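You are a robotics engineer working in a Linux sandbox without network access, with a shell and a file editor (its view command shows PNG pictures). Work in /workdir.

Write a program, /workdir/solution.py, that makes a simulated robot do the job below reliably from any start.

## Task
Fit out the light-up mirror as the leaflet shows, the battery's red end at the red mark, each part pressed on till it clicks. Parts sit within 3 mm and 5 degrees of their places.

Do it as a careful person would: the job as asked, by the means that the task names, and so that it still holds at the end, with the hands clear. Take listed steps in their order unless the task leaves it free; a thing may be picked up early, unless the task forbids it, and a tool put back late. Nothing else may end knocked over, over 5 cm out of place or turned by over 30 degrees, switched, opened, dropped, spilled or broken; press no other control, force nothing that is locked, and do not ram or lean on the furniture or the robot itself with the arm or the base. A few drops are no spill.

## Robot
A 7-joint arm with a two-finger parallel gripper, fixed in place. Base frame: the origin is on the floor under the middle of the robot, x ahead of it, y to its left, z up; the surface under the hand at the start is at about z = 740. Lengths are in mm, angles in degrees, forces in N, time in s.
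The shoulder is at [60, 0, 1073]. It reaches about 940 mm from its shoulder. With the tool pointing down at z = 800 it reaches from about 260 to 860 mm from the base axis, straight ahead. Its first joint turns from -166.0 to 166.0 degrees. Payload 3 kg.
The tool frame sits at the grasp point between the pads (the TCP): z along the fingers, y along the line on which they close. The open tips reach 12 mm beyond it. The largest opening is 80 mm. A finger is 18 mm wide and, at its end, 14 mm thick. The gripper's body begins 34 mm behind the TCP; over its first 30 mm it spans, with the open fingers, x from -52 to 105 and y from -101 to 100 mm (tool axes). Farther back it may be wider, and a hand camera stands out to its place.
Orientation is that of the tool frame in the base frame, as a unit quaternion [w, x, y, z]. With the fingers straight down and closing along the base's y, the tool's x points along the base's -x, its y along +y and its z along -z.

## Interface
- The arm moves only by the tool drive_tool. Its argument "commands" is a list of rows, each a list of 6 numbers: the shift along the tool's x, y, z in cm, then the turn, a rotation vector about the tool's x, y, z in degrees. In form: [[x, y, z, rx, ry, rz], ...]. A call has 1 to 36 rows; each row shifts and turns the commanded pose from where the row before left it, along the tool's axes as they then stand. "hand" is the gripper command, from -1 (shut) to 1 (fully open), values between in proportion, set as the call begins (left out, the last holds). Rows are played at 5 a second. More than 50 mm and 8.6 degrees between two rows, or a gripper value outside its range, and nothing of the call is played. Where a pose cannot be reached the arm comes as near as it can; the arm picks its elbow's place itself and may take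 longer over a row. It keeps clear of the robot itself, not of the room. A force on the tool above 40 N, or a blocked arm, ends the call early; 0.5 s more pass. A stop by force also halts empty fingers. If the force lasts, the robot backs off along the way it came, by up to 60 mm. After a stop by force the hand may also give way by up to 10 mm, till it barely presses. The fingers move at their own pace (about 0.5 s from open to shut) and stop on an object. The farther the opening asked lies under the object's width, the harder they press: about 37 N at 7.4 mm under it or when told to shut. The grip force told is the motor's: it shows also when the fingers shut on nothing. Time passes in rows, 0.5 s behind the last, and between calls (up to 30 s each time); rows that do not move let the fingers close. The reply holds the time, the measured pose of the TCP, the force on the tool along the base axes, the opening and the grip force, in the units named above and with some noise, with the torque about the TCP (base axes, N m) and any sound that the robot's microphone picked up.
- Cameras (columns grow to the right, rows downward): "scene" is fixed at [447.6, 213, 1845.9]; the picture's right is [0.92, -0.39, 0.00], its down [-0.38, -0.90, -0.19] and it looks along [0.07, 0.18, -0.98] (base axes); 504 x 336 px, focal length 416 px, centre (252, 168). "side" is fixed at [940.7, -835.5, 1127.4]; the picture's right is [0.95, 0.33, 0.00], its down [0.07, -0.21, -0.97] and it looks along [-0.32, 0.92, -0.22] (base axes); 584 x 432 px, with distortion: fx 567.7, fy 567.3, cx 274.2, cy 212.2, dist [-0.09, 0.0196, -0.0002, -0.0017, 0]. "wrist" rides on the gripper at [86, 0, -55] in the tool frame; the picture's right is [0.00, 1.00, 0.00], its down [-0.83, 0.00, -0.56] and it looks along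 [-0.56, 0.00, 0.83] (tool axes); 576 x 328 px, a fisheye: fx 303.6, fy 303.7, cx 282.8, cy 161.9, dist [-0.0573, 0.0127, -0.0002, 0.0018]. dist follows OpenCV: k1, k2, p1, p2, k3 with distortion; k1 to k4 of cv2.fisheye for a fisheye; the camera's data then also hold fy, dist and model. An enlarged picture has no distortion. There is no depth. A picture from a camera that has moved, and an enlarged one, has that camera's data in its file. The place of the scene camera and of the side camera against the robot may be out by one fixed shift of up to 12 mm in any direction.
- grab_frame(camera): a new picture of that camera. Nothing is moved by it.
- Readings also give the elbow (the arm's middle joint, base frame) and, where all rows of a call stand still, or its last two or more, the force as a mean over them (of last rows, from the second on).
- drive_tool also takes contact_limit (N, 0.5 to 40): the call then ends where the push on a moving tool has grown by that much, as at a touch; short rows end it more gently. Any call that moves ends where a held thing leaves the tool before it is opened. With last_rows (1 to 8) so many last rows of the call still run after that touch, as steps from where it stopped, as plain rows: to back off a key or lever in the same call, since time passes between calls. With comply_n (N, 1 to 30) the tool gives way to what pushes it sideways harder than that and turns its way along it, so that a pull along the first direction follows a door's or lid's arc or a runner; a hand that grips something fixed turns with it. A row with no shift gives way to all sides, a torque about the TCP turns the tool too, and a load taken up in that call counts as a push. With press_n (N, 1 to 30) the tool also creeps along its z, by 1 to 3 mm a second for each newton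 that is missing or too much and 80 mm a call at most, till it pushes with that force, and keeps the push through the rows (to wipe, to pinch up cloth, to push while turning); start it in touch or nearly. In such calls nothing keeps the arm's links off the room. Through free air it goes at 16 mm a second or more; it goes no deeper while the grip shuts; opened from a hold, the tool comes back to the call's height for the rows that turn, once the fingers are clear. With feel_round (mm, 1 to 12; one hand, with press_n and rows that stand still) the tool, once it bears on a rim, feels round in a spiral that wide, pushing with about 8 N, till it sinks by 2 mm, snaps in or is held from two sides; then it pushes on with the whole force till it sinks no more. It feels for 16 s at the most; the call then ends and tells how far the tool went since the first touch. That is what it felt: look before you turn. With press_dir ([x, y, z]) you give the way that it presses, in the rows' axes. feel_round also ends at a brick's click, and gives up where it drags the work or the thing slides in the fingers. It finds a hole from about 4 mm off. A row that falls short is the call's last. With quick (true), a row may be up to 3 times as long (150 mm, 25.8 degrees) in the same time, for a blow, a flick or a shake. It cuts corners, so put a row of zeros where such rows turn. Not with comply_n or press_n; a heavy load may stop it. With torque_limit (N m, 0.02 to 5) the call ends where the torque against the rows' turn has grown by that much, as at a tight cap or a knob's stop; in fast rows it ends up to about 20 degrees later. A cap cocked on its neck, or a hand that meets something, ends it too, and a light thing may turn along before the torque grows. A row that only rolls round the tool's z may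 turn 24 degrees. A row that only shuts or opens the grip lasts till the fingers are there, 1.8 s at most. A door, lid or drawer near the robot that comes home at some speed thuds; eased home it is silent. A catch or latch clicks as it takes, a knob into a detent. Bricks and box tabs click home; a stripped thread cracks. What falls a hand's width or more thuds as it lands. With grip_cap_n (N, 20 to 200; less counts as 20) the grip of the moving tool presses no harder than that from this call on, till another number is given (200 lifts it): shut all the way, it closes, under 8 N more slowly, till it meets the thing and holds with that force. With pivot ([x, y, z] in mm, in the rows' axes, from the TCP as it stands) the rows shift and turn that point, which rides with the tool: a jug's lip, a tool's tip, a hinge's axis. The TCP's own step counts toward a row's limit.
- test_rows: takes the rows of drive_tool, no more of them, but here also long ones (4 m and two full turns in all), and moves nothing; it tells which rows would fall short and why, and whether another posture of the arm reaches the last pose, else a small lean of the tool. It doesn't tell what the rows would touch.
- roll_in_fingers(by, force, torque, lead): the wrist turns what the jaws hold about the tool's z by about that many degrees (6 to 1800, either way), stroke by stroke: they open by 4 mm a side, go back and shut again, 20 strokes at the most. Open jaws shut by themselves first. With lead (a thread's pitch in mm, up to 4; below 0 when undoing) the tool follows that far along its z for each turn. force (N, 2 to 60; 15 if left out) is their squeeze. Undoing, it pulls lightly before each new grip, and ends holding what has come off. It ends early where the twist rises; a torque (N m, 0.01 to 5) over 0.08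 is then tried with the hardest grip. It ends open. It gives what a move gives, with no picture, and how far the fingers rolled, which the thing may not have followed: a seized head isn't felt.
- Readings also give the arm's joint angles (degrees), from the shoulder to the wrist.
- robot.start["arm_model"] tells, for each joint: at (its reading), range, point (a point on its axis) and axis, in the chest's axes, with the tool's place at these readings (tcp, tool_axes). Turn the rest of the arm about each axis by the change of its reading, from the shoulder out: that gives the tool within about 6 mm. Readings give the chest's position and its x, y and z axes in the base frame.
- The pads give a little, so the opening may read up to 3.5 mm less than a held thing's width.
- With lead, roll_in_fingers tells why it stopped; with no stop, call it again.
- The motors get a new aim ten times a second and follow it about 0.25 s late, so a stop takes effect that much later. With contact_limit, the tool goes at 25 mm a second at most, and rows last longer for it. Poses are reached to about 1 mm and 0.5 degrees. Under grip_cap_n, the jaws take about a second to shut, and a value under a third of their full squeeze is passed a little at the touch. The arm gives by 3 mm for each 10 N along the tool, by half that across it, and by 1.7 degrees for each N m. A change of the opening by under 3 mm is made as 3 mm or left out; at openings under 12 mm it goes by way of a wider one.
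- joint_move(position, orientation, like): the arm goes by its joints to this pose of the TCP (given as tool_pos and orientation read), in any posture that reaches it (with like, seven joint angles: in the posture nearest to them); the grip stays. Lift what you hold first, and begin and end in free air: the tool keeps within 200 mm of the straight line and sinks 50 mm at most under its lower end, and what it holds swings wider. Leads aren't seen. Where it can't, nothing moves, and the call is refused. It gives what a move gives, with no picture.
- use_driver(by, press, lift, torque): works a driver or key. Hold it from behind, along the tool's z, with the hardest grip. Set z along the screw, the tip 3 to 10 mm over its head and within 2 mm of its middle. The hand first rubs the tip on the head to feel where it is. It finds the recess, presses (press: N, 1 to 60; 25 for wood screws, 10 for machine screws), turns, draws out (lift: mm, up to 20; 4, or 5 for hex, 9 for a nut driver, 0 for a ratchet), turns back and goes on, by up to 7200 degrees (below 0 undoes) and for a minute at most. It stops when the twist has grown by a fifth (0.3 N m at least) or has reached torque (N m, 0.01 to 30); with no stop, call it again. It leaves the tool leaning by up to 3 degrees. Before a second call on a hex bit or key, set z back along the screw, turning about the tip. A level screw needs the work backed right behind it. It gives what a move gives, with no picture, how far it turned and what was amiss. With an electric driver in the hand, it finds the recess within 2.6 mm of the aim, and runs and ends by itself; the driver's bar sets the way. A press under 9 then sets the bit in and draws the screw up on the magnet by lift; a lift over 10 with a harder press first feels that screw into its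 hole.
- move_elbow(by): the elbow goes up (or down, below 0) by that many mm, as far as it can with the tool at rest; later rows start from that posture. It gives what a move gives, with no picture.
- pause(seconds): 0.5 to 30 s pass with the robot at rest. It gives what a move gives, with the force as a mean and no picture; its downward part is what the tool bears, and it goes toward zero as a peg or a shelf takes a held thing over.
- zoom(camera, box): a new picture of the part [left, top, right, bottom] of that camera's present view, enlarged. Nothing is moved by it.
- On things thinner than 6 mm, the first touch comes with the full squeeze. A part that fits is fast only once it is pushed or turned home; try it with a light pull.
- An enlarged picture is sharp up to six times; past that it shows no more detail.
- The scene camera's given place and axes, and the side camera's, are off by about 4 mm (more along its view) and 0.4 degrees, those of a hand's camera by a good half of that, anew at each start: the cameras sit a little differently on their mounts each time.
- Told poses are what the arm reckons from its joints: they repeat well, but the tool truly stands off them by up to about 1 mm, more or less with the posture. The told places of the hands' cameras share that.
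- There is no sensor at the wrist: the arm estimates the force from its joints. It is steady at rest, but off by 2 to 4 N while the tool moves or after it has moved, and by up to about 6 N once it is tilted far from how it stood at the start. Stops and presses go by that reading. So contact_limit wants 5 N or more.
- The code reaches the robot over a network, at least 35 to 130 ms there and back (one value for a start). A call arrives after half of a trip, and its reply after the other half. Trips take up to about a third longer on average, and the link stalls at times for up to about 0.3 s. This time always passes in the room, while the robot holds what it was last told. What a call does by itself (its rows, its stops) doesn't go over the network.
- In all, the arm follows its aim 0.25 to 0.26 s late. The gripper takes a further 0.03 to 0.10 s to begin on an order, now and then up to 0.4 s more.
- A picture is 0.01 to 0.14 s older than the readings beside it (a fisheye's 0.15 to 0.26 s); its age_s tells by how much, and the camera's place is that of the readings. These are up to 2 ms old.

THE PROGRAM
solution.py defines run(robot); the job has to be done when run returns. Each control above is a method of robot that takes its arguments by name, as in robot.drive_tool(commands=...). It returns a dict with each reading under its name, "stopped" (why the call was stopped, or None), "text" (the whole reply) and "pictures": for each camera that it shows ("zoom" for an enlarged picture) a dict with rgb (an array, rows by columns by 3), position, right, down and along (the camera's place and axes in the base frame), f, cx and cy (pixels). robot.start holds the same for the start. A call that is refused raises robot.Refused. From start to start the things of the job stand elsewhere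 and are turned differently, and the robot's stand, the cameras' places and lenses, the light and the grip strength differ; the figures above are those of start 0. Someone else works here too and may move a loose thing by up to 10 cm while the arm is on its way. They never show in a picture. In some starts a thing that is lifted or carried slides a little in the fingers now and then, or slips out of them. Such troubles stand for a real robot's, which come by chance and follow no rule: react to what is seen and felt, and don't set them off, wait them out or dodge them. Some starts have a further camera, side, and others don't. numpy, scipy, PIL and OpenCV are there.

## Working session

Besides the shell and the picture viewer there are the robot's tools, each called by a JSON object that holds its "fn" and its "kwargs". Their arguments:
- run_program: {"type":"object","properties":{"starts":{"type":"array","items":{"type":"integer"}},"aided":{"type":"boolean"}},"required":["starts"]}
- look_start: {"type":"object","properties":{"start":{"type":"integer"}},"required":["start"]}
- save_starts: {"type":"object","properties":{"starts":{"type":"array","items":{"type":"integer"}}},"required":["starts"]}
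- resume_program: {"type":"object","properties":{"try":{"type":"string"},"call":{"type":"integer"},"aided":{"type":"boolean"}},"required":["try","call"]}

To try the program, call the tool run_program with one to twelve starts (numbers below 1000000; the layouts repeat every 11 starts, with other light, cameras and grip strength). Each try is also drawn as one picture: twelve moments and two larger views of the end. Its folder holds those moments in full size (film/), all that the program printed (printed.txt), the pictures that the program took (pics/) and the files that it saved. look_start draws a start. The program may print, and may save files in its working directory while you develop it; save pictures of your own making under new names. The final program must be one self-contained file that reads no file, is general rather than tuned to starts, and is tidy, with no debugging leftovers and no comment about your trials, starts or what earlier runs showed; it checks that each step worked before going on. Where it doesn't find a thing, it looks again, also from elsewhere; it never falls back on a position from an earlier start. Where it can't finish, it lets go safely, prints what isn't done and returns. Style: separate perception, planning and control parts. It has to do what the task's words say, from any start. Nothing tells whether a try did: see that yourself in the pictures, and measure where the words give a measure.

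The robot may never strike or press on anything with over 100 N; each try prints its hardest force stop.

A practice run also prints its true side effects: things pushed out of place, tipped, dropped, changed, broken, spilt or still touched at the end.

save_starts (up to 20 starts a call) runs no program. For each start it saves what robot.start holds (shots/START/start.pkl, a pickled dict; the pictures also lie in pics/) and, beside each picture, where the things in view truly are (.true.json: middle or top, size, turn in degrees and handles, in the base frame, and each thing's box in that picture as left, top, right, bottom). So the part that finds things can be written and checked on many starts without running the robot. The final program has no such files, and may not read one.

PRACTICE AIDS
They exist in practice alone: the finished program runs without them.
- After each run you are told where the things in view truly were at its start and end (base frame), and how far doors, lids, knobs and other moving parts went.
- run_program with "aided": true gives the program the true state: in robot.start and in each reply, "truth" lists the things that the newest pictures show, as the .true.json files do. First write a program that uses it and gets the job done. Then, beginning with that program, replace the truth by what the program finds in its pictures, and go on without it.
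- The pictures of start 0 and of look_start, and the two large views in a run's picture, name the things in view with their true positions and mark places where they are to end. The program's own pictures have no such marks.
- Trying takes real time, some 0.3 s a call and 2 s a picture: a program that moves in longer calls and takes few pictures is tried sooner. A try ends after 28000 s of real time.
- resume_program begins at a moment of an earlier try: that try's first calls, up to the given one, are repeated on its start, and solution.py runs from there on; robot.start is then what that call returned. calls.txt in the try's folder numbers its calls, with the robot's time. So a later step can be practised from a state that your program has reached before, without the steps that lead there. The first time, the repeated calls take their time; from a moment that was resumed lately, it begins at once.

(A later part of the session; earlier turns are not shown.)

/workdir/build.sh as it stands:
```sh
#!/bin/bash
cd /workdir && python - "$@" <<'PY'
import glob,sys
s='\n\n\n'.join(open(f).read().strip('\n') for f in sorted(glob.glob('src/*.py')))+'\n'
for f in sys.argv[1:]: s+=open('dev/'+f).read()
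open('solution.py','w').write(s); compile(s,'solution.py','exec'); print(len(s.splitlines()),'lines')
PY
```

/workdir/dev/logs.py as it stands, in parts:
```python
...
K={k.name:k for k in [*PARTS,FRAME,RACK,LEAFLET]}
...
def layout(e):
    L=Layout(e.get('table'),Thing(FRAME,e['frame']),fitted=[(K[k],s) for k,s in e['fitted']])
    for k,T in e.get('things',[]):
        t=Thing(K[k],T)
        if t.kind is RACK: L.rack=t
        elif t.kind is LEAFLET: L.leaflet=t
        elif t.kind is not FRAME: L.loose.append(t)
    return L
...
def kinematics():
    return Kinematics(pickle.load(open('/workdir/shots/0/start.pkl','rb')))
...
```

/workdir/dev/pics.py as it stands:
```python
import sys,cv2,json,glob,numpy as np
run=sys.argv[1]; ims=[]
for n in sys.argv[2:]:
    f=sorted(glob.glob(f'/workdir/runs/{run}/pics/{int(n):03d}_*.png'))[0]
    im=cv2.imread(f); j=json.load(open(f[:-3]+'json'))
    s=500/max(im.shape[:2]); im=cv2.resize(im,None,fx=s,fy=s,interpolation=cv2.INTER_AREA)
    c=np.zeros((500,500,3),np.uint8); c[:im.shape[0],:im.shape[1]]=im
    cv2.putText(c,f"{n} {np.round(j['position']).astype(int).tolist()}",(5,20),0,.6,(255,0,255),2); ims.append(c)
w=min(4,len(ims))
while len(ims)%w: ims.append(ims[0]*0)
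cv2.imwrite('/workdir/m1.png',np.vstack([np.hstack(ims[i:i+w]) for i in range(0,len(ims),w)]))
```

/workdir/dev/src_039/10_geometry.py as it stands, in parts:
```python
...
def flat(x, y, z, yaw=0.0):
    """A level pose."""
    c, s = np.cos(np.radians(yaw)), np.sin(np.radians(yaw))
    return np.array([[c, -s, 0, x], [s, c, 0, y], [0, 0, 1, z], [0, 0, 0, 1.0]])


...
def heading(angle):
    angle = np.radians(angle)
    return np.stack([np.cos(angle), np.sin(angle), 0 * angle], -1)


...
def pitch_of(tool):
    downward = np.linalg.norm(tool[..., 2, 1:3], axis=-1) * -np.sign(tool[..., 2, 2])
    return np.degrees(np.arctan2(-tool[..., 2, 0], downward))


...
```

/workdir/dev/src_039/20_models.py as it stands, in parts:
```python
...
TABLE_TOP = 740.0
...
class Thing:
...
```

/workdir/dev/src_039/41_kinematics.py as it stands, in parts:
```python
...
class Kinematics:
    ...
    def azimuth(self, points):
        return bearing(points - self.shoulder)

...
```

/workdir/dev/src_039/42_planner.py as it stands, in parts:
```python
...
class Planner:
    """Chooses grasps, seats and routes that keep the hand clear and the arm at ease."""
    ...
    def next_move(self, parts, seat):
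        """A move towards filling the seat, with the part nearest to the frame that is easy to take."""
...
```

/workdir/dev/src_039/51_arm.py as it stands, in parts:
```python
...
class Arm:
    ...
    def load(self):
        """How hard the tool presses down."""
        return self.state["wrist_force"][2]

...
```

View /workdir/m1.png

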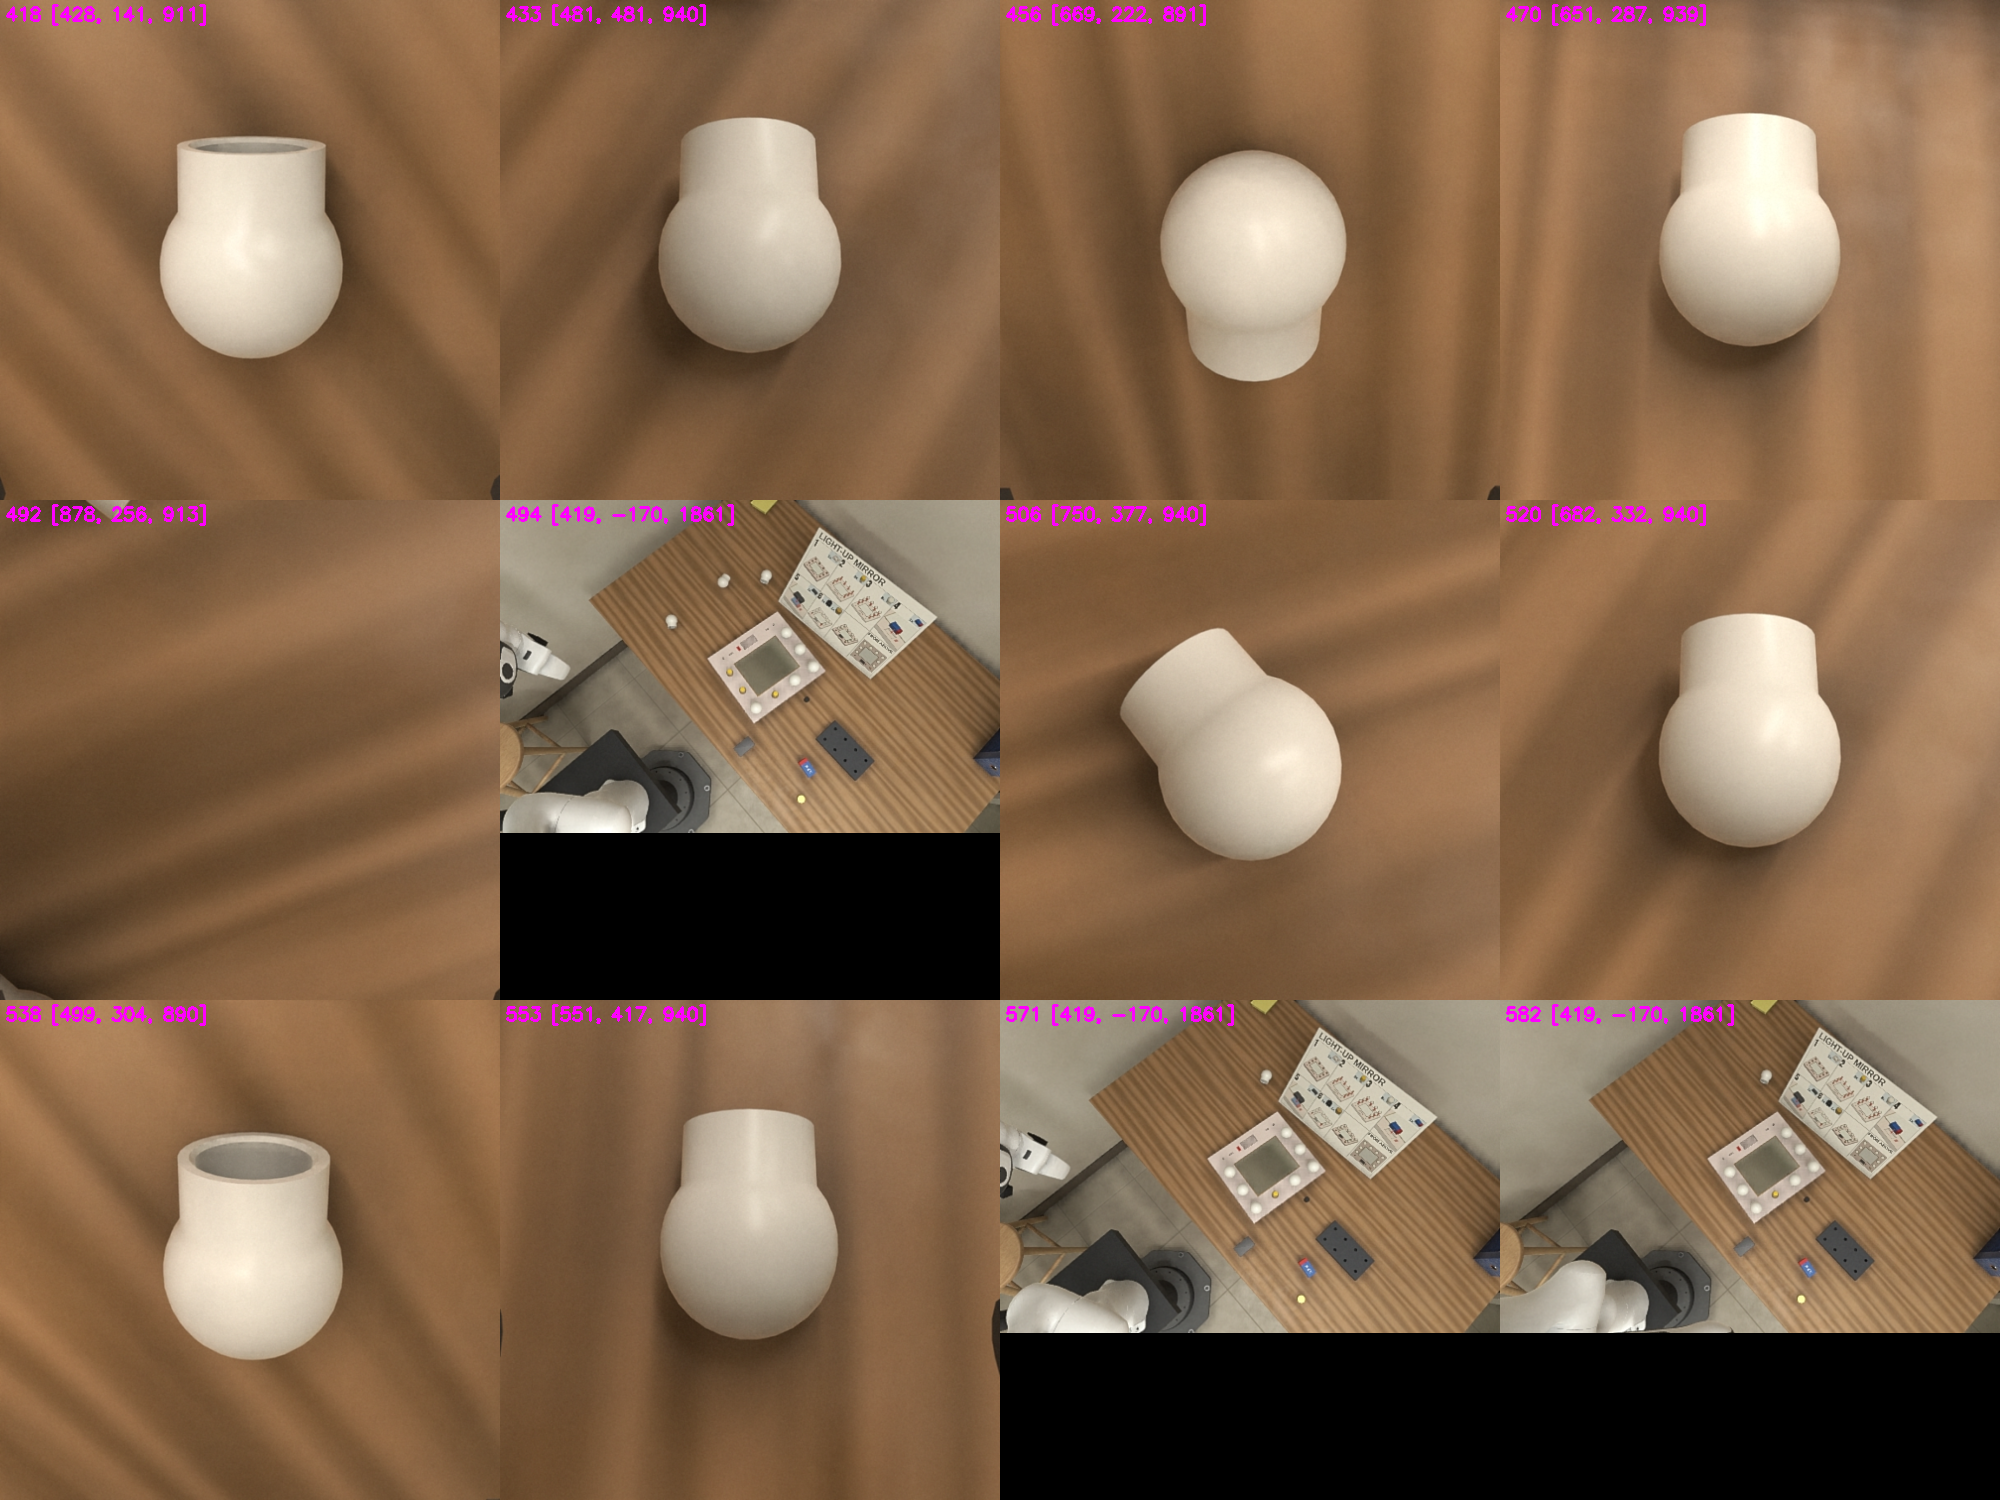

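```bash
cd /workdir && ls runs/039_start500/pics | grep png | sort -n | awk -F_ '$1>250 && $1<600' | tr '\n' ' '; echo; grep -n grab_frame runs/039_start500/calls.txt | head -4; sed -n 325,400p runs/039_start500/calls.txt | tr '\n' ';'; grep -l "left the tool\|slipped out" runs/*/printed.txt | wc -l;  grep  "left the tool\|slipped out" runs/0[23]*/printed.txt | cut -c1-190
```

```text
254_zoom.png 255_zoom.png 266_zoom.png 281_zoom.png 292_zoom.png 293_zoom.png 306_zoom.png 318_zoom.png 329_zoom.png 330_zoom.png 342_zoom.png 357_zoom.png 367_zoom.png 368_zoom.png 378_zoom.png 391_scene.png 392_zoom.png 393_zoom.png 394_zoom.png 395_zoom.png 396_zoom.png 397_zoom.png 398_zoom.png 399_zoom.png 400_zoom.png 403_zoom.png 415_zoom.png 424_zoom.png 425_zoom.png 437_zoom.png 450_zoom.png 460_zoom.png 461_zoom.png 473_zoom.png 485_zoom.png 494_zoom.png 495_zoom.png 508_zoom.png 519_zoom.png 526_zoom.png 527_zoom.png 539_zoom.png 548_zoom.png 549_zoom.png 559_zoom.png 573_zoom.png 582_zoom.png 583_zoom.png 595_scene.png 596_zoom.png 597_zoom.png 598_zoom.png 599_zoom.png 
3:3 6.0 s grab_frame
345:345 743.6 s grab_frame
541:541 1170.1 s grab_frame
552:552 1178.2 s grab_frame
325 693.9 s drive_tool;326 698.4 s drive_tool;327 702.8 s drive_tool;328 703.5 s drive_tool;329 704.9 s drive_tool;330 706.2 s drive_tool;331 709.1 s drive_tool;332 713.5 s drive_tool;333 713.6 s zoom;334 716.4 s drive_tool;335 718.5 s drive_tool;336 722.1 s drive_tool;337 723.4 s drive_tool;338 728.4 s drive_tool;339 730.4 s drive_tool;340 732.9 s drive_tool;341 734.3 s drive_tool;342 735.9 s drive_tool;343 742.1 s drive_tool;344 743.5 s move_elbow;345 743.6 s grab_frame;346 743.6 s zoom;347 743.7 s zoom;348 743.7 s zoom;349 743.8 s zoom;350 743.8 s zoom;351 743.9 s zoom;352 744.0 s zoom;353 744.0 s zoom;354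 744.0 s zoom;355 752.4 s drive_tool;356 758.8 s drive_tool;357 758.9 s zoom;358 761.8 s drive_tool;359 763.4 s drive_tool;360 767.2 s drive_tool;361 768.5 s drive_tool;362 771.6 s drive_tool;363 775.5 s drive_tool;364 776.9 s drive_tool;365 778.7 s drive_tool;366 780.3 s drive_tool;367 783.2 s drive_tool;368 783.4 s zoom;369 785.2 s drive_tool;370 786.8 s drive_tool;371 788.2 s drive_tool;372 789.6 s drive_tool;373 790.9 s drive_tool;374 794.7 s drive_tool;375 796.0 s drive_tool;376 801.4 s drive_tool;377 801.5 s zoom;378 801.8 s zoom;379 803.4 s drive_tool;380 804.8 s drive_tool;381 806.1 s drive_tool;382 810.4 s drive_tool;383 814.7 s drive_tool;384 815.4 s drive_tool;385 816.8 s drive_tool;386 818.2 s drive_tool;387 822.3 s drive_tool;388 826.0 s drive_tool;389 826.0 s zoom;390 831.3 s drive_tool;391 832.9 s drive_tool;392 834.3 s drive_tool;393 835.6 s drive_tool;394 839.4 s drive_tool;395 840.7 s drive_tool;396 846.7 s drive_tool;397 850.7 s drive_tool;398 852.5 s drive_tool;399 854.0 s drive_tool;400 856.1 s drive_tool;36
runs/020_start2/printed.txt:     {} [644.1, 139.3, 833.6] F [3.1, 0.4, 0.8] gap 0.0  stopped in row 32: the held thing left the tool; the commanded pose is now the measured one
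runs/020_start2/printed.txt:globe: a move ended early: stopped in row 32: the held thing left the tool; the commanded pose is now the measured one
runs/026_start0/printed.txt:globe: the part slipped out
runs/026_start1/printed.txt:lamp: the part slipped out
runs/026_start1/printed.txt:globe: the part slipped out
runs/026_start16/printed.txt:lamp: the part slipped out
runs/026_start16/printed.txt:lamp: the part slipped out
runs/026_start16/printed.txt:battery: the part slipped out
runs/026_start16/printed.txt:knob: the part slipped out
runs/026_start2/printed.txt:lamp: the part slipped out
runs/026_start3/printed.txt:lamp: the part slipped out
runs/026_start3/printed.txt:lamp: the part slipped out
runs/026_start3/printed.txt:battery: the part slipped out
runs/026_start6/printed.txt:lamp: the part slipped out
runs/026_start6/printed.txt:globe: the part slipped out
runs/026_start6/printed.txt:globe: the part slipped out
runs/026_start6/printed.txt:     {} [362.2, 610.4, 844.5] F [0.8, -0.3, -0.1] gap 0.0  stopped in row 8: the held thing left the tool; the commanded pose is now the measured one
runs/026_start6/printed.txt:globe: a move ended early: stopped in row 8: the held thing left the tool; the commanded pose is now the measured one
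runs/026_start7/printed.txt:lamp: the part slipped out
runs/026_start7/printed.txt:lamp: the part slipped out
runs/026_start7/printed.txt:globe: the part slipped out
runs/026_start7/printed.txt:globe: the part slipped out
runs/026_start7/printed.txt:battery: the part slipped out
runs/026_start7/printed.txt:cover: the part slipped out
runs/026_start7/printed.txt:knob: the part slipped out
runs/026_start9/printed.txt:lamp: the part slipped out
runs/026_start9/printed.txt:globe: the part slipped out
runs/026_start9/printed.txt:globe: the part slipped out
runs/026_start9/printed.txt:battery: the part slipped out
runs/026_start9/printed.txt:cover: the part slipped out
runs/028_start200/printed.txt:     {} [568.7, 309.9, 842.0] F [0.4, 1.4, 0.3] gap 0.0  stopped in row 9: the held thing left the tool; the commanded pose is now the measured one
runs/028_start200/printed.txt:cover: a move ended early: stopped in row 9: the held thing left the tool; the commanded pose is now the measured one
runs/028_start201/printed.txt:     {} [240.0, 489.9, 856.9] F [-1.7, 2.8, 1.3] gap 0.0  stopped in row 19: the held thing left the tool; the commanded pose is now the measured one
runs/028_start201/printed.txt:globe: a move ended early: stopped in row 19: the held thing left the tool; the commanded pose is now the measured one
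runs/030_start300/printed.txt:lamp: the part slipped out
runs/030_start300/printed.txt:globe: the part slipped out
runs/030_start300/printed.txt:globe: the part slipped out
runs/030_start300/printed.txt:cover: the part slipped out
runs/030_start301/printed.txt:globe: the part slipped out
runs/030_start301/printed.txt:globe: the part slipped out
runs/030_start301/printed.txt:battery: the part slipped out
runs/030_start301/printed.txt:cover: the part slipped out
runs/030_start301/printed.txt:button: the part slipped out
runs/030_start302/printed.txt:lamp: the part slipped out
runs/030_start302/printed.txt:lamp: the part slipped out
runs/030_start302/printed.txt:globe: the part slipped out
runs/030_start303/printed.txt:globe: the part slipped out
runs/030_start303/printed.txt:globe: the part slipped out
runs/030_start303/printed.txt:battery: the part slipped out
runs/030_start304/printed.txt:lamp: the part slipped out
runs/030_start304/printed.txt:lamp: the part slipped out
runs/030_start304/printed.txt:globe: the part slipped out
runs/030_start304/printed.txt:button: the part slipped out
runs/030_start305/printed.txt:lamp: the part slipped out
runs/030_start305/printed.txt:lamp: the part slipped out
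runs/030_start306/printed.txt:     {} [404.9, 106.9, 845.0] F [-0.9, -1.3, 1.8] gap 0.0 thud stopped in row 8: the held thing left the tool; the commanded pose is now the measured one
runs/030_start306/printed.txt:globe: a move ended early: stopped in row 8: the held thing left the tool; the commanded pose is now the measured one
runs/030_start306/printed.txt:globe: the part slipped out
runs/030_start306/printed.txt:     {} [708.9, 185.8, 844.2] F [1.5, 0.1, -0.2] gap 0.0  stopped in row 8: the held thing left the tool; the commanded pose is now the measured one
runs/030_start306/printed.txt:globe: a move ended early: stopped in row 8: the held thing left the tool; the commanded pose is now the measured one
runs/030_start306/printed.txt:knob: the part slipped out
runs/030_start307/printed.txt:cover: the part slipped out
runs/030_start307/printed.txt:button: the part slipped out
runs/034_start310/printed.txt:button: the part slipped out
runs/034_start310/printed.txt:knob: the part slipped out
runs/034_start311/printed.txt:battery: the part slipped out
runs/034_start311/printed.txt:knob: the part slipped out
runs/034_start312/printed.txt:     {} [104.2, 505.3, 856.2] F [-1.0, -1.1, 0.7] gap 0.0  stopped in row 4: the held thing left the tool; the commanded pose is now the measured one
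runs/034_start312/printed.txt:globe: a move ended early: stopped in row 4: the held thing left the tool; the commanded pose is now the measured one
runs/034_start312/printed.txt:globe: the part slipped out
runs/034_start312/printed.txt:     {} [646.7, 371.9, 850.6] F [-1.1, 0.9, 0.2] gap 0.0  stopped in row 4: the held thing left the tool; the commanded pose is now the measured one
runs/034_start312/printed.txt:battery: a move ended early: stopped in row 4: the held thing left the tool; the commanded pose is now the measured one
runs/034_start313/printed.txt:lamp: the part slipped out
runs/034_start313/printed.txt:lamp: the part slipped out
runs/034_start313/printed.txt:battery: the part slipped out
runs/034_start313/printed.txt:knob: the part slipped out
runs/034_start314/printed.txt:lamp: the part slipped out
runs/034_start315/printed.txt:lamp: the part slipped out
runs/034_start315/printed.txt:cover: the part slipped out
runs/034_start316/printed.txt:lamp: the part slipped out
runs/034_start316/printed.txt:globe: the part slipped out
runs/034_start317/printed.txt:lamp: the part slipped out
runs/034_start317/printed.txt:lamp: the part slipped out
runs/034_start317/printed.txt:button: the part slipped out
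runs/034_start318/printed.txt:lamp: the part slipped out
runs/034_start318/printed.txt:knob: the part slipped out
runs/034_start319/printed.txt:globe: the part slipped out
runs/034_start319/printed.txt:button: the part slipped out
runs/034_start319/printed.txt:knob: the part slipped out
runs/034_start320/printed.txt:lamp: the part slipped out
runs/034_start320/printed.txt:lamp: the part slipped out
runs/034_start320/printed.txt:globe: the part slipped out
runs/034_start320/printed.txt:globe: the part slipped out
runs/034_start320/printed.txt:cover: the part slipped out
runs/034_start320/printed.txt:button: the part slipped out
runs/035_start101/printed.txt:     {} [405.1, 788.0, 855.0] F [1.1, -0.2, -1.6] gap 0.0 thud stopped in row 5: the held thing left the tool; the commanded pose is now the measured one
runs/035_start101/printed.txt:globe: a move ended early: stopped in row 5: the held thing left the tool; the commanded pose is now the measured one
runs/037_start107/printed.txt:globe: the part slipped out
runs/038_start400/printed.txt:     {} [59.1, 648.2, 859.2] F [1.3, 0.3, -2.8] gap 0.0  stopped in row 5: the held thing left the tool; the commanded pose is now the measured one
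runs/038_start400/printed.txt:globe: a move ended early: stopped in row 5: the held thing left the tool; the commanded pose is now the measured one
runs/038_start404/printed.txt:     {} [44.4, 652.3, 856.3] F [-1.0, 0.9, 1.4] gap 0.0  stopped in row 4: the held thing left the tool; the commanded pose is now the measured one
runs/038_start404/printed.txt:globe: a move ended early: stopped in row 4: the held thing left the tool; the commanded pose is now the measured one
runs/039_start500/printed.txt:globe: the part slipped out
runs/039_start503/printed.txt:globe: a move ended early: stopped in row 28: the held thing left the tool; the commanded pose is now the measured one
runs/039_start503/printed.txt:battery: a move ended early: stopped in row 5: the held thing left the tool; the commanded pose is now the measured one
```

```bash
cd /workdir && python dev/pics.py 039_start500 342 357 378 391 && python - <<'E'
import json
for n in (357,367,378):
    j=json.load(open(f'/workdir/runs/039_start500/pics/{n}_zoom.json')); print(n,j['position'],j['along'])
E
sed -n 312,344p runs/039_start500/calls.txt | tr '\n' ';'; echo;  grep -B3 "left the tool" runs/0{28,35,38}_*/printed.txt | grep -v "ended early\|examine" | cut -c1-170
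```

```text
357 [-36.8, 701.6, 924.9] [0.3391, -0.0049, -0.9408]
367 [434.5, 402.9, 841.1] [-0.8452, -0.3398, -0.4125]
378 [292.8, 496.1, 890.5] [-0.1877, 0.529, -0.8277]
312 673.1 s drive_tool;313 673.1 s zoom;314 674.9 s drive_tool;315 676.9 s drive_tool;316 678.3 s drive_tool;317 679.6 s drive_tool;318 681.0 s drive_tool;319 684.2 s drive_tool;320 685.5 s drive_tool;321 691.0 s drive_tool;322 691.1 s zoom;323 691.3 s zoom;324 692.6 s drive_tool;325 693.9 s drive_tool;326 698.4 s drive_tool;327 702.8 s drive_tool;328 703.5 s drive_tool;329 704.9 s drive_tool;330 706.2 s drive_tool;331 709.1 s drive_tool;332 713.5 s drive_tool;333 713.6 s zoom;334 716.4 s drive_tool;335 718.5 s drive_tool;336 722.1 s drive_tool;337 723.4 s drive_tool;338 728.4 s drive_tool;339 730.4 s drive_tool;340 732.9 s drive_tool;341 734.3 s drive_tool;342 735.9 s drive_tool;343 742.1 s drive_tool;344 743.5 s move_elbow;
runs/028_start200/printed.txt-t1218 pick cover [616.0, 261.0] pitch -0 gap 48 cost 1.3 -> (0, -100, 26.0)
runs/028_start200/printed.txt-   gap 34.6 41.9
runs/028_start200/printed.txt:     {} [568.7, 309.9, 842.0] F [0.4, 1.4, 0.3] gap 0.0  stopped in row 9: the held thing left the tool; the commanded pose is now the measu
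--
runs/028_start201/printed.txt-t1011 pick globe [165.0, 538.0] pitch -54 gap 52 cost 2.8 -> (116, 100, 52.0)
runs/028_start201/printed.txt-   gap 37.4 33.0
runs/028_start201/printed.txt:     {} [240.0, 489.9, 856.9] F [-1.7, 2.8, 1.3] gap 0.0  stopped in row 19: the held thing left the tool; the commanded pose is now the mea
--
runs/035_start101/printed.txt-t999 pick globe [422.0, 799.0] pitch -54 gap 56 cost 6.0 -> [251.0, 651.0]
runs/035_start101/printed.txt-   gap 37.4 34.0
runs/035_start101/printed.txt:     {} [405.1, 788.0, 855.0] F [1.1, -0.2, -1.6] gap 0.0 thud stopped in row 5: the held thing left the tool; the commanded pose is now the
--
runs/038_start400/printed.txt-t1153 pick globe [49.0, 650.0] pitch -54 gap 52 cost 1.8 -> (39, 100, 52.0)
runs/038_start400/printed.txt-   gap 37.4 29.3
runs/038_start400/printed.txt:     {} [59.1, 648.2, 859.2] F [1.3, 0.3, -2.8] gap 0.0  stopped in row 5: the held thing left the tool; the commanded pose is now the measu
--
runs/038_start404/printed.txt-t751 pick globe [50.0, 651.0] pitch -54 gap 52 cost 1.8 -> (-39, 100, 52.0)
runs/038_start404/printed.txt-   gap 37.2 43.1
runs/038_start404/printed.txt:     {} [44.4, 652.3, 856.3] F [-1.0, 0.9, 1.4] gap 0.0  stopped in row 4: the held thing left the tool; the commanded pose is now the measu
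```

View /workdir/m1.png

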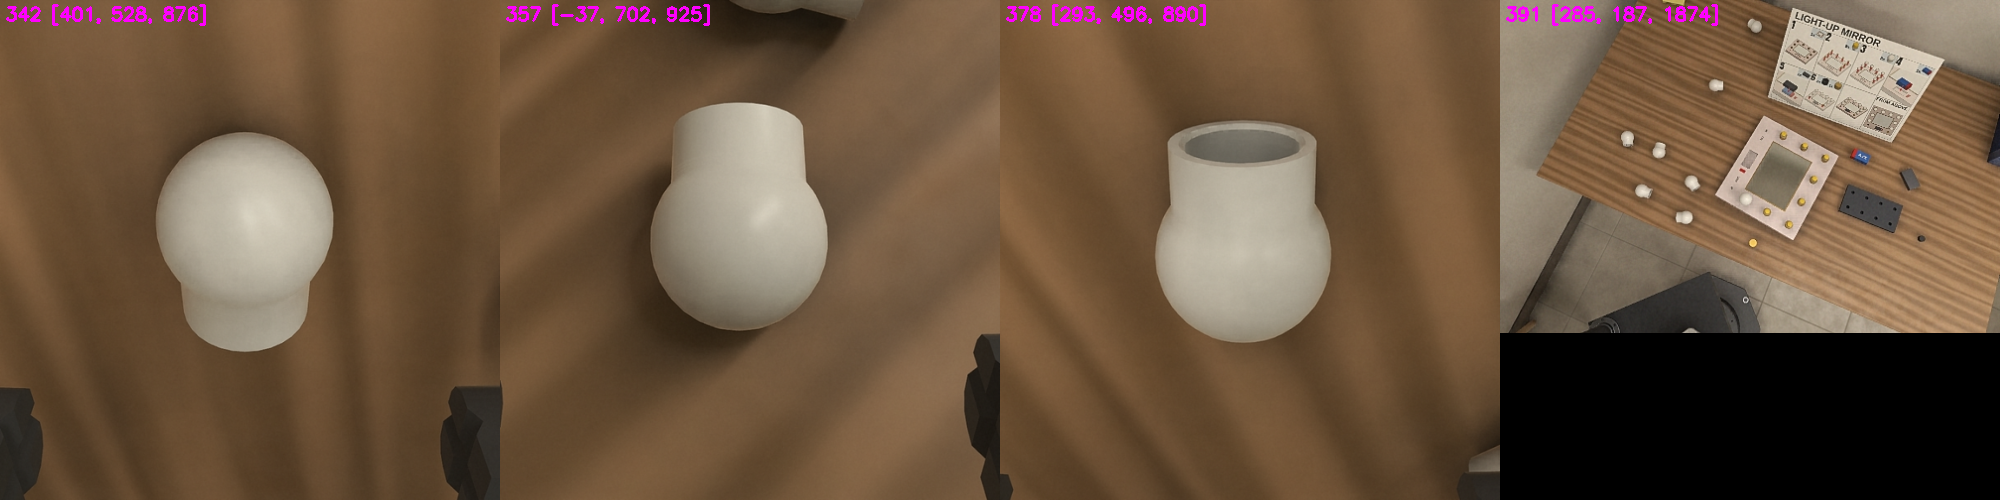

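```bash
cd /workdir && cat > solution.py <<'E'
def run(robot):
    print(robot.start['text'][:1200])
    r = robot.grab_frame(camera='wrist')
    r = robot.grab_frame(camera='scene')
    for t in r.get('truth', []):
        if 'globe' in str(t): print(str(t)[:160])
E
```

```text
(no output)
```

{"fn": "resume_program", "kwargs": {"try": "039_start500", "call": 338, "aided": true}}

```text
start 500: the program ran to its end; ended at 729 s after 2 calls; force stops 0; side effects: mirror globe1 is still touched; picture: runs/040_start500/film.png
truly, at the start (base frame, mm): mirror frame middle [461.0, 399.0, 759.0], turned -142.0 degrees; plug-in lamp middle [814.0, 137.0, 748.0], turned 6.0 degrees; frosted globe middle [74.0, 689.0, 758.0], turned 166.0 degrees; plug-in lamp middle [479.0, 17.0, 748.0], turned 13.0 degrees; frosted globe middle [265.0, 571.0, 758.0], turned -159.0 degrees; plug-in lamp middle [577.0, 159.0, 748.0], turned 31.0 degrees; frosted globe middle [212.0, 479.0, 758.0], turned -167.0 degrees; plug-in lamp middle [398.0, 121.0, 748.0], turned 13.0 degrees; frosted globe middle [156.0, 387.0, 758.0], turned 66.0 degrees; plug-in lamp middle [665.0, 18.0, 748.0], turned -32.0 degrees; frosted globe middle [152.0, 611.0, 758.0], turned -29.0 degrees; plug-in lamp middle [570.0, -7.0, 748.0], turned 92.0 degrees; frosted globe middle [396.0, 754.0, 758.0], turned -114.0 degrees; plug-in lamp middle [530.0, 179.0, 748.0], turned 162.0 degrees; frosted globe middle [351.0, 600.0, 758.0], turned 34.0 degrees; plug-in lamp middle [498.0, 123.0, 748.0], turned 86.0 degrees
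truly, at the end (base frame, mm): mirror frame middle [462.0, 399.0, 759.0], turned -142.0 degrees; plug-in lamp middle [553.0, 344.0, 782.0], turned -10.0 degrees; frosted globe middle [74.0, 689.0, 758.0], turned 166.0 degrees; plug-in lamp middle [431.0, 249.0, 782.0], turned 24.0 degrees; frosted globe middle [249.0, 600.0, 842.0], turned 91.0 degrees; plug-in lamp middle [526.0, 506.0, 782.0], turned -23.0 degrees; frosted globe middle [212.0, 479.0, 758.0], turned -167.0 degrees; plug-in lamp middle [342.0, 365.0, 782.0], turned 52.0 degrees; frosted globe middle [156.0, 387.0, 758.0], turned 66.0 degrees; plug-in lamp middle [492.0, 296.0, 782.0], turned -8.0 degrees; frosted globe middle [152.0, 611.0, 758.0], turned -29.0 degrees; plug-in lamp middle [386.0, 307.0, 782.0], turned 23.0 degrees; frosted globe middle [396.0, 754.0, 758.0], turned -114.0 degrees; plug-in lamp middle [615.0, 391.0, 782.0], turned -26.0 degrees; frosted globe middle [342.0, 365.0, 789.0], turned -68.0 degrees; plug-in lamp middle [570.0, 448.0, 782.0], turned -24.0 degrees
time_s: 728.4
tool_pos: [252.5, 599.6, 846.0]
orientation: [0.004, -0.003, 1.0, -0.002]
wrist_force: [0.1, -0.2, 0.0]
mean force: [0.14, -0.31, 0.32]
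moment: [0.13, -0.03, -0.21]
finger_gap: 37.0
grip_force: 38.4
joint angles: [100.3, 36.0, -29.7, 108.3, 25.0, 42.3, 56.1]
elbow: [56.9, 247.0, 1287.1]
joints allow a turn about the tool's z of: [80.0, -310.0]
chest position: [-0.1, 0.2, 1073.0]
chest axes: [[1.0, 0.0, 0.0], [0.0, 1.0, 0.0], [0.0, 0.0, 1.0]]
{'name': 'frosted globe', 'centre': [74.0, 689.0, 758.0], 'size': [39.0, 37.0, 45.0], 'yaw': 166.0, 'tilt': 85, 'foot_top_z': [738.0, 778.0]}
{'name': 'frosted globe', 'centre': [249.0, 600.0, 842.0], 'size': [39.0, 37.0, 45.0], 'yaw': 91.0, 'tilt': 85, 'foot_top_z': [822.0, 862.0]}
{'name': 'frosted globe', 'centre': [212.0, 479.0, 758.0], 'size': [39.0, 37.0, 45.0], 'yaw': -167.0, 'tilt': 85, 'foot_top_z': [738.0, 778.0]}
{'name': 'frosted globe', 'centre': [156.0, 387.0, 758.0], 'size': [39.0, 37.0, 45.0], 'yaw': 66.0, 'tilt': 85, 'foot_top_z': [738.0, 778.0]}
{'name': 'frosted globe', 'centre': [152.0, 611.0, 758.0], 'size': [39.0, 37.0, 45.0], 'yaw': -29.0, 'tilt': 85, 'foot_top_z': [738.0, 778.0]}
{'name': 'frosted globe', 'centre': [396.0, 754.0, 758.0], 'size': [39.0, 37.0, 45.0], 'yaw': -114.0, 'tilt': 85, 'foot_top_z': [738.0, 778.0]}
{'name': 'frosted globe', 'centre': [342.0, 365.0, 789.0], 'size': [39.0, 37.0, 45.0], 'yaw': -68.0, 'tilt': 0, 'foot_top_z': [766.0, 811.0]}
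```

{"fn": "resume_program", "kwargs": {"try": "039_start500", "call": 339, "aided": true}}

```text
start 500: the program ran to its end; ended at 733 s after 2 calls; force stops 0; side effects: mirror globe1 is still touched; picture: runs/041_start500/film.png
truly, at the start (base frame, mm): mirror frame middle [461.0, 399.0, 759.0], turned -142.0 degrees; plug-in lamp middle [814.0, 137.0, 748.0], turned 6.0 degrees; frosted globe middle [74.0, 689.0, 758.0], turned 166.0 degrees; plug-in lamp middle [479.0, 17.0, 748.0], turned 13.0 degrees; frosted globe middle [265.0, 571.0, 758.0], turned -159.0 degrees; plug-in lamp middle [577.0, 159.0, 748.0], turned 31.0 degrees; frosted globe middle [212.0, 479.0, 758.0], turned -167.0 degrees; plug-in lamp middle [398.0, 121.0, 748.0], turned 13.0 degrees; frosted globe middle [156.0, 387.0, 758.0], turned 66.0 degrees; plug-in lamp middle [665.0, 18.0, 748.0], turned -32.0 degrees; frosted globe middle [152.0, 611.0, 758.0], turned -29.0 degrees; plug-in lamp middle [570.0, -7.0, 748.0], turned 92.0 degrees; frosted globe middle [396.0, 754.0, 758.0], turned -114.0 degrees; plug-in lamp middle [530.0, 179.0, 748.0], turned 162.0 degrees; frosted globe middle [351.0, 600.0, 758.0], turned 34.0 degrees; plug-in lamp middle [498.0, 123.0, 748.0], turned 86.0 degrees
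truly, at the end (base frame, mm): mirror frame middle [462.0, 399.0, 759.0], turned -142.0 degrees; plug-in lamp middle [553.0, 344.0, 782.0], turned -10.0 degrees; frosted globe middle [74.0, 689.0, 758.0], turned 166.0 degrees; plug-in lamp middle [431.0, 249.0, 782.0], turned 24.0 degrees; frosted globe middle [249.0, 600.0, 759.0], turned 90.0 degrees; plug-in lamp middle [526.0, 506.0, 782.0], turned -23.0 degrees; frosted globe middle [212.0, 479.0, 758.0], turned -167.0 degrees; frosted globe middle [156.0, 387.0, 758.0], turned 66.0 degrees; plug-in lamp middle [492.0, 296.0, 782.0], turned -8.0 degrees; frosted globe middle [152.0, 611.0, 758.0], turned -29.0 degrees; plug-in lamp middle [386.0, 307.0, 782.0], turned 23.0 degrees; frosted globe middle [396.0, 754.0, 758.0], turned -114.0 degrees; plug-in lamp middle [615.0, 391.0, 782.0], turned -26.0 degrees; frosted globe middle [342.0, 365.0, 789.0], turned -68.0 degrees; plug-in lamp middle [570.0, 448.0, 782.0], turned -24.0 degrees; frosted globe middle [66.0, 510.0, 758.0], turned -132.0 degrees
time_s: 732.4
tool_pos: [252.7, 599.8, 762.6]
orientation: [0.001, 0.002, 1.0, 0.003]
wrist_force: [0.1, 0.0, 0.5]
moment: [0.02, 0.08, -0.02]
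finger_gap: 37.0
grip_force: 38.1
joint angles: [95.5, 45.1, -23.5, 105.9, 29.8, 34.7, 53.5]
elbow: [65.9, 279.1, 1242.1]
joints allow a turn about the tool's z of: [80.0, -310.0]
chest position: [-0.1, 0.2, 1073.0]
chest axes: [[1.0, 0.0, 0.0], [0.0, 1.0, 0.0], [0.0, 0.0, 1.0]]
{'name': 'frosted globe', 'centre': [74.0, 689.0, 758.0], 'size': [39.0, 37.0, 45.0], 'yaw': 166.0, 'tilt': 85, 'foot_top_z': [738.0, 778.0]}
{'name': 'frosted globe', 'centre': [249.0, 600.0, 759.0], 'size': [39.0, 37.0, 45.0], 'yaw': 90.0, 'tilt': 86, 'foot_top_z': [738.0, 779.0]}
{'name': 'frosted globe', 'centre': [212.0, 479.0, 758.0], 'size': [39.0, 37.0, 45.0], 'yaw': -167.0, 'tilt': 85, 'foot_top_z': [738.0, 778.0]}
{'name': 'frosted globe', 'centre': [156.0, 387.0, 758.0], 'size': [39.0, 37.0, 45.0], 'yaw': 66.0, 'tilt': 85, 'foot_top_z': [738.0, 778.0]}
{'name': 'frosted globe', 'centre': [152.0, 611.0, 758.0], 'size': [39.0, 37.0, 45.0], 'yaw': -29.0, 'tilt': 85, 'foot_top_z': [738.0, 778.0]}
{'name': 'frosted globe', 'centre': [396.0, 754.0, 758.0], 'size': [39.0, 37.0, 45.0], 'yaw': -114.0, 'tilt': 85, 'foot_top_z': [738.0, 778.0]}
{'name': 'frosted globe', 'centre': [342.0, 365.0, 789.0], 'size': [39.0, 37.0, 45.0], 'yaw': -68.0, 'tilt': 0, 'foot_top_z': [766.0, 811.0]}
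{'name': 'frosted globe', 'centre': [66.0, 510.0, 758.0], 'size': [39.0, 37.0, 45.0], 'yaw': -132.0, 'tilt': 85, 'foot_top_z': [738.0, 778.0]}
```

{"fn": "resume_program", "kwargs": {"try": "039_start500", "call": 340, "aided": true}}

```text
start 500: the program ran to its end; ended at 734 s after 2 calls; force stops 0; side effects: mirror globe1 is still touched; picture: runs/042_start500/film.png
truly, at the start (base frame, mm): mirror frame middle [461.0, 399.0, 759.0], turned -142.0 degrees; plug-in lamp middle [814.0, 137.0, 748.0], turned 6.0 degrees; frosted globe middle [74.0, 689.0, 758.0], turned 166.0 degrees; plug-in lamp middle [479.0, 17.0, 748.0], turned 13.0 degrees; frosted globe middle [265.0, 571.0, 758.0], turned -159.0 degrees; plug-in lamp middle [577.0, 159.0, 748.0], turned 31.0 degrees; frosted globe middle [212.0, 479.0, 758.0], turned -167.0 degrees; plug-in lamp middle [398.0, 121.0, 748.0], turned 13.0 degrees; frosted globe middle [156.0, 387.0, 758.0], turned 66.0 degrees; plug-in lamp middle [665.0, 18.0, 748.0], turned -32.0 degrees; frosted globe middle [152.0, 611.0, 758.0], turned -29.0 degrees; plug-in lamp middle [570.0, -7.0, 748.0], turned 92.0 degrees; frosted globe middle [396.0, 754.0, 758.0], turned -114.0 degrees; plug-in lamp middle [530.0, 179.0, 748.0], turned 162.0 degrees; frosted globe middle [351.0, 600.0, 758.0], turned 34.0 degrees; plug-in lamp middle [498.0, 123.0, 748.0], turned 86.0 degrees
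truly, at the end (base frame, mm): mirror frame middle [462.0, 399.0, 759.0], turned -142.0 degrees; plug-in lamp middle [553.0, 344.0, 782.0], turned -10.0 degrees; frosted globe middle [74.0, 689.0, 758.0], turned 166.0 degrees; plug-in lamp middle [431.0, 249.0, 782.0], turned 24.0 degrees; frosted globe middle [249.0, 600.0, 758.0], turned 90.0 degrees; plug-in lamp middle [526.0, 506.0, 782.0], turned -23.0 degrees; frosted globe middle [212.0, 479.0, 758.0], turned -167.0 degrees; frosted globe middle [156.0, 387.0, 758.0], turned 66.0 degrees; plug-in lamp middle [492.0, 296.0, 782.0], turned -8.0 degrees; frosted globe middle [152.0, 611.0, 758.0], turned -29.0 degrees; plug-in lamp middle [386.0, 307.0, 782.0], turned 23.0 degrees; frosted globe middle [396.0, 754.0, 758.0], turned -114.0 degrees; plug-in lamp middle [615.0, 391.0, 782.0], turned -26.0 degrees; frosted globe middle [342.0, 365.0, 789.0], turned -68.0 degrees; plug-in lamp middle [570.0, 448.0, 782.0], turned -24.0 degrees; frosted globe middle [66.0, 510.0, 758.0], turned -132.0 degrees
time_s: 733.5
tool_pos: [252.5, 599.8, 761.8]
orientation: [0.001, 0.002, 1.0, 0.003]
wrist_force: [0.1, -0.7, 1.3]
moment: [0.05, 0.08, -0.03]
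finger_gap: 37.0
grip_force: 38.1
joint angles: [95.3, 45.2, -23.4, 105.9, 29.7, 34.6, 53.6]
elbow: [66.9, 279.1, 1242.1]
joints allow a turn about the tool's z of: [80.0, -310.0]
chest position: [-0.1, 0.2, 1073.0]
chest axes: [[1.0, 0.0, 0.0], [0.0, 1.0, 0.0], [0.0, 0.0, 1.0]]
stopped in row 3: the force on the tool changed by as much as was asked; the commanded pose now lies on the row's line, as far along as the tool got
{'name': 'frosted globe', 'centre': [74.0, 689.0, 758.0], 'size': [39.0, 37.0, 45.0], 'yaw': 166.0, 'tilt': 85, 'foot_top_z': [738.0, 778.0]}
{'name': 'frosted globe', 'centre': [249.0, 600.0, 758.0], 'size': [39.0, 37.0, 45.0], 'yaw': 90.0, 'tilt': 86, 'foot_top_z': [738.0, 778.0]}
{'name': 'frosted globe', 'centre': [212.0, 479.0, 758.0], 'size': [39.0, 37.0, 45.0], 'yaw': -167.0, 'tilt': 85, 'foot_top_z': [738.0, 778.0]}
{'name': 'frosted globe', 'centre': [156.0, 387.0, 758.0], 'size': [39.0, 37.0, 45.0], 'yaw': 66.0, 'tilt': 85, 'foot_top_z': [738.0, 778.0]}
{'name': 'frosted globe', 'centre': [152.0, 611.0, 758.0], 'size': [39.0, 37.0, 45.0], 'yaw': -29.0, 'tilt': 85, 'foot_top_z': [738.0, 778.0]}
{'name': 'frosted globe', 'centre': [396.0, 754.0, 758.0], 'size': [39.0, 37.0, 45.0], 'yaw': -114.0, 'tilt': 85, 'foot_top_z': [738.0, 778.0]}
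{'name': 'frosted globe', 'centre': [342.0, 365.0, 789.0], 'size': [39.0, 37.0, 45.0], 'yaw': -68.0, 'tilt': 0, 'foot_top_z': [766.0, 811.0]}
{'name': 'frosted globe', 'centre': [66.0, 510.0, 758.0], 'size': [39.0, 37.0, 45.0], 'yaw': -132.0, 'tilt': 85, 'foot_top_z': [738.0, 778.0]}
```

```bash
cd /workdir && ./build.sh && cd dev && cat ed.py lib.py && nproc && cat > t20.py <<'E'
from logs import *
from multiprocessing import Pool
g=load('038_start400'); e=[e for e in g if e['tag']=='survey'][-1]
kin=kinematics()
def one(a):
    name,yaw=a; kind=K[name]
    L=layout(e); L.loose=[]; L.fitted=[]; L.leaflet=None
    P=Planner(kin,L); az=kin.azimuth(L.frame.middle)+28
    def ok(r):
        at=(kin.shoulder+r*heading(az))[:2]
        part=Thing(kind,flat(*at,TABLE_TOP,az+yaw)@kind.rests[0]); L.loose=[part]
        return P.next_move([part],kind.seats[0])
    lo,hi=830,958; best=None
    while hi-lo>2:
        m=(lo+hi)/2; mv=ok(m)
        if mv: lo,best=m,mv
        else: hi=m
    return name,yaw,lo,None if best is None else (round(best.cost,1),round(float(pitch_of(best.pick))),best.grasp.width,best.grasp.span)
if __name__=='__main__':
    with Pool(8) as p:
        for r in p.imap(one,[(n,y) for n in sys.argv[1:] for y in ((0,30,60,90,120,150,180) if n not in('button','knob') else (0,))]): print(r,flush=True)
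E
time OMP_NUM_THREADS=1 python t20.py globe lamp battery cover button knob
```

```text
2008 lines
import os; os.chdir('/workdir/src')
def sub(f, a, b, n=1):
    s=open(f).read(); assert a in s, (f,a); open(f,'w').write(s.replace(a,b,n))
def between(f,a,b,new):
    s=open(f).read(); i=s.index(a); j=s.index(b,i) if b else len(s); open(f,'w').write(s[:i]+new+s[j:])
G,M,C,E,S,U,KI,P,A,J='10_geometry.py 20_models.py 31_camera.py 32_edges.py 33_survey.py 34_closeups.py 41_kinematics.py 42_planner.py 51_arm.py 60_job.py'.split()
import pickle,sys,glob,json,time,os
def src(*names):
    for f in sorted(glob.glob('/workdir/src/*.py')):
        if not names or os.path.basename(f)[:2] in names: exec(compile(open(f).read(),f,'exec'),sys._getframe(1).f_globals)
def save(f,im):
    import cv2, numpy as np
    cv2.imwrite(f,np.ascontiguousarray(im[...,::-1]))
def grid(ims,cols):
    import numpy as np
    h=max(i.shape[0] for i in ims); w=max(i.shape[1] for i in ims)
    out=np.zeros((h*((len(ims)+cols-1)//cols),w*cols,3),np.uint8)
    for k,i in enumerate(ims): out[k//cols*h:k//cols*h+i.shape[0],k%cols*w:k%cols*w+i.shape[1]]=i
    return out
2
('globe', 0, 892.0, (np.float64(13.5), -42, np.float64(38.976091480223715), 39))
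('globe', 30, 896.0, (np.float64(20.1), -42, np.float64(38.976091480223715), 50))
('globe', 60, 896.0, (np.float64(20.0), -42, np.float64(38.976091480223715), 56))
('globe', 90, 896.0, (np.float64(24.5), -42, np.float64(45.5), 48))
('globe', 120, 896.0, (np.float64(13.7), -42, np.float64(38.976091480223715), 56))
('globe', 150, 898.0, (np.float64(12.1), -42, np.float64(38.976091480223715), 39))
('globe', 180, 898.0, (np.float64(9.2), -42, np.float64(38.976091480223715), 39))
('lamp', 0, 892.0, (np.float64(13.9), -42, np.float64(16.0), 18))
('lamp', 30, 896.0, (np.float64(18.2), -42, np.float64(16.0), 27))
('lamp', 60, 896.0, (np.float64(15.0), -42, np.float64(28.2), 30))
('lamp', 90, 896.0, (np.float64(14.9), -42, np.float64(28.2), 29))
('lamp', 120, 896.0, (np.float64(13.9), -42, np.float64(16.0), 25))
('lamp', 150, 898.0, (np.float64(13.0), -42, np.float64(16.0), 21))
('lamp', 180, 900.0, (np.float64(6.3), -50, np.float64(16.0), 16))
('battery', 0, 896.0, (np.float64(12.6), -42, np.float64(27.6), 34))
('battery', 30, 896.0, (np.float64(12.6), -42, np.float64(27.6), 49))
('battery', 60, 896.0, (np.float64(13.0), -42, np.float64(53.5), 63))
('battery', 90, 896.0, (np.float64(13.2), -42, np.float64(53.5), 59))
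('battery', 120, 896.0, (np.float64(13.4), -42, np.float64(53.5), 63))
('battery', 150, 896.0, (np.float64(15.8), -42, np.float64(27.6), 49))
('battery', 180, 896.0, (np.float64(22.1), -42, np.float64(27.6), 34))
('cover', 0, 896.0, (np.float64(12.6), -42, np.float64(35.0), 41))
('cover', 30, 896.0, (np.float64(12.7), -42, np.float64(35.0), 58))
('cover', 60, 896.0, (np.float64(12.7), -42, np.float64(61.0), 72))
('cover', 90, 896.0, (np.float64(12.9), -42, np.float64(61.0), 67))
('cover', 120, 896.0, (np.float64(13.1), -42, np.float64(61.0), 72))
('cover', 150, 896.0, (np.float64(12.6), -42, np.float64(35.0), 58))
('cover', 180, 896.0, (np.float64(12.6), -42, np.float64(35.0), 41))
('button', 0, 896.0, (np.float64(19.5), -42, np.float64(18.0), 20))
('knob', 0, 896.0, (np.float64(19.7), -42, np.float64(23.7), 26))
real	5m5.817s
user	9m44.325s
sys	0m13.043s
```

```bash
cd /workdir && wc -l solution.py && diff -r src dev/src_039 && cmp solution.py dev/solution_039.py && echo same && ls runs | tail -4 && cat src/10_geometry.py
```

```text
2008 solution.py
same
039_start510
040_start500
041_start500
042_start500
"""Fits out the light-up mirror in the leaflet's order: lamps, globes, battery, cover, button, knob.

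Sections: geometry, models of the things, perception, planning, control, and the job itself.
Lengths are in mm, angles in degrees (joint angles in radians), forces in N, poses are 4 x 4.
"""
from contextlib import suppress
from copy import copy
from dataclasses import dataclass, field, replace
from functools import cache

import cv2
import numpy as np
from scipy import ndimage, optimize
from scipy.spatial import ConvexHull, QhullError
from scipy.spatial.transform import Rotation, Slerp

# ======================================================================================
# Geometry
# ======================================================================================

X, Y, Z = np.eye(3)


def unit(v):
    v = np.asarray(v, float)
    return v / np.maximum(np.linalg.norm(v, axis=-1, keepdims=True), 1e-12)


def wrap(angle):
    return (angle + 180) % 360 - 180


def pose(axes=np.eye(3), origin=(0, 0, 0)):
    T = np.eye(4)
    T[:3, :3], T[:3, 3] = axes, origin
    return T


def shift(*origin):
    return pose(origin=origin)


def turn(axis, angle):
    return pose(Rotation.from_rotvec(axis * np.radians(angle)).as_matrix())


def screw(x):
    """The pose of a shift x[:3] and a rotation vector x[3:]."""
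    return pose(Rotation.from_rotvec(np.radians(x[3:])).as_matrix(), x[:3])


def flat(x, y, z, yaw=0.0):
    """A level pose."""
    c, s = np.cos(np.radians(yaw)), np.sin(np.radians(yaw))
    return np.array([[c, -s, 0, x], [s, c, 0, y], [0, 0, 1, z], [0, 0, 0, 1.0]])


def inverse(T):
    return pose(T[:3, :3].T, -T[:3, :3].T @ T[:3, 3])


def apply(T, points):
    return np.asarray(points, float) @ T[:3, :3].T + T[:3, 3]


def raised(T, height):
    return shift(0, 0, height) @ T


def bearing(v):
    return np.degrees(np.arctan2(v[..., 1], v[..., 0]))


def heading(angle):
    angle = np.radians(angle)
    return np.stack([np.cos(angle), np.sin(angle), 0 * angle], -1)


def angle_between(A, B):
    return np.degrees(np.arccos(np.clip((np.trace(A[:3, :3].T @ B[:3, :3]) - 1) / 2, -1, 1)))


def tool_pose(origin, yaw, pitch=0.0, roll=0.0):
    """Fingers down; the camera's side faces yaw, pitch lowers that side, roll lowers one finger."""
    angles = np.stack(np.broadcast_arrays(yaw, pitch, roll + 180), -1)
    T = np.tile(np.eye(4), (*angles.shape[:-1], 1, 1))
    T[..., :3, :3], T[..., :3, 3] = Rotation.from_euler("ZYX", angles, degrees=True).as_matrix(), origin
    return T


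def yaw_of(tool):
    return bearing(tool[..., :3, 0])


def pitch_of(tool):
    downward = np.linalg.norm(tool[..., 2, 1:3], axis=-1) * -np.sign(tool[..., 2, 2])
    return np.degrees(np.arctan2(-tool[..., 2, 0], downward))


def roll_of(tool):
    return np.degrees(np.arctan2(-tool[..., 2, 1], -tool[..., 2, 2]))


def lattice(*axes):
    """Every combination of the axes' values, one in each row."""
    return np.stack(np.meshgrid(*axes, indexing="ij"), -1).reshape(-1, len(axes))


def spaced(low, high, step):
    return np.linspace(low, high, int(np.ceil(abs(high - low) / step)) + 1)
```

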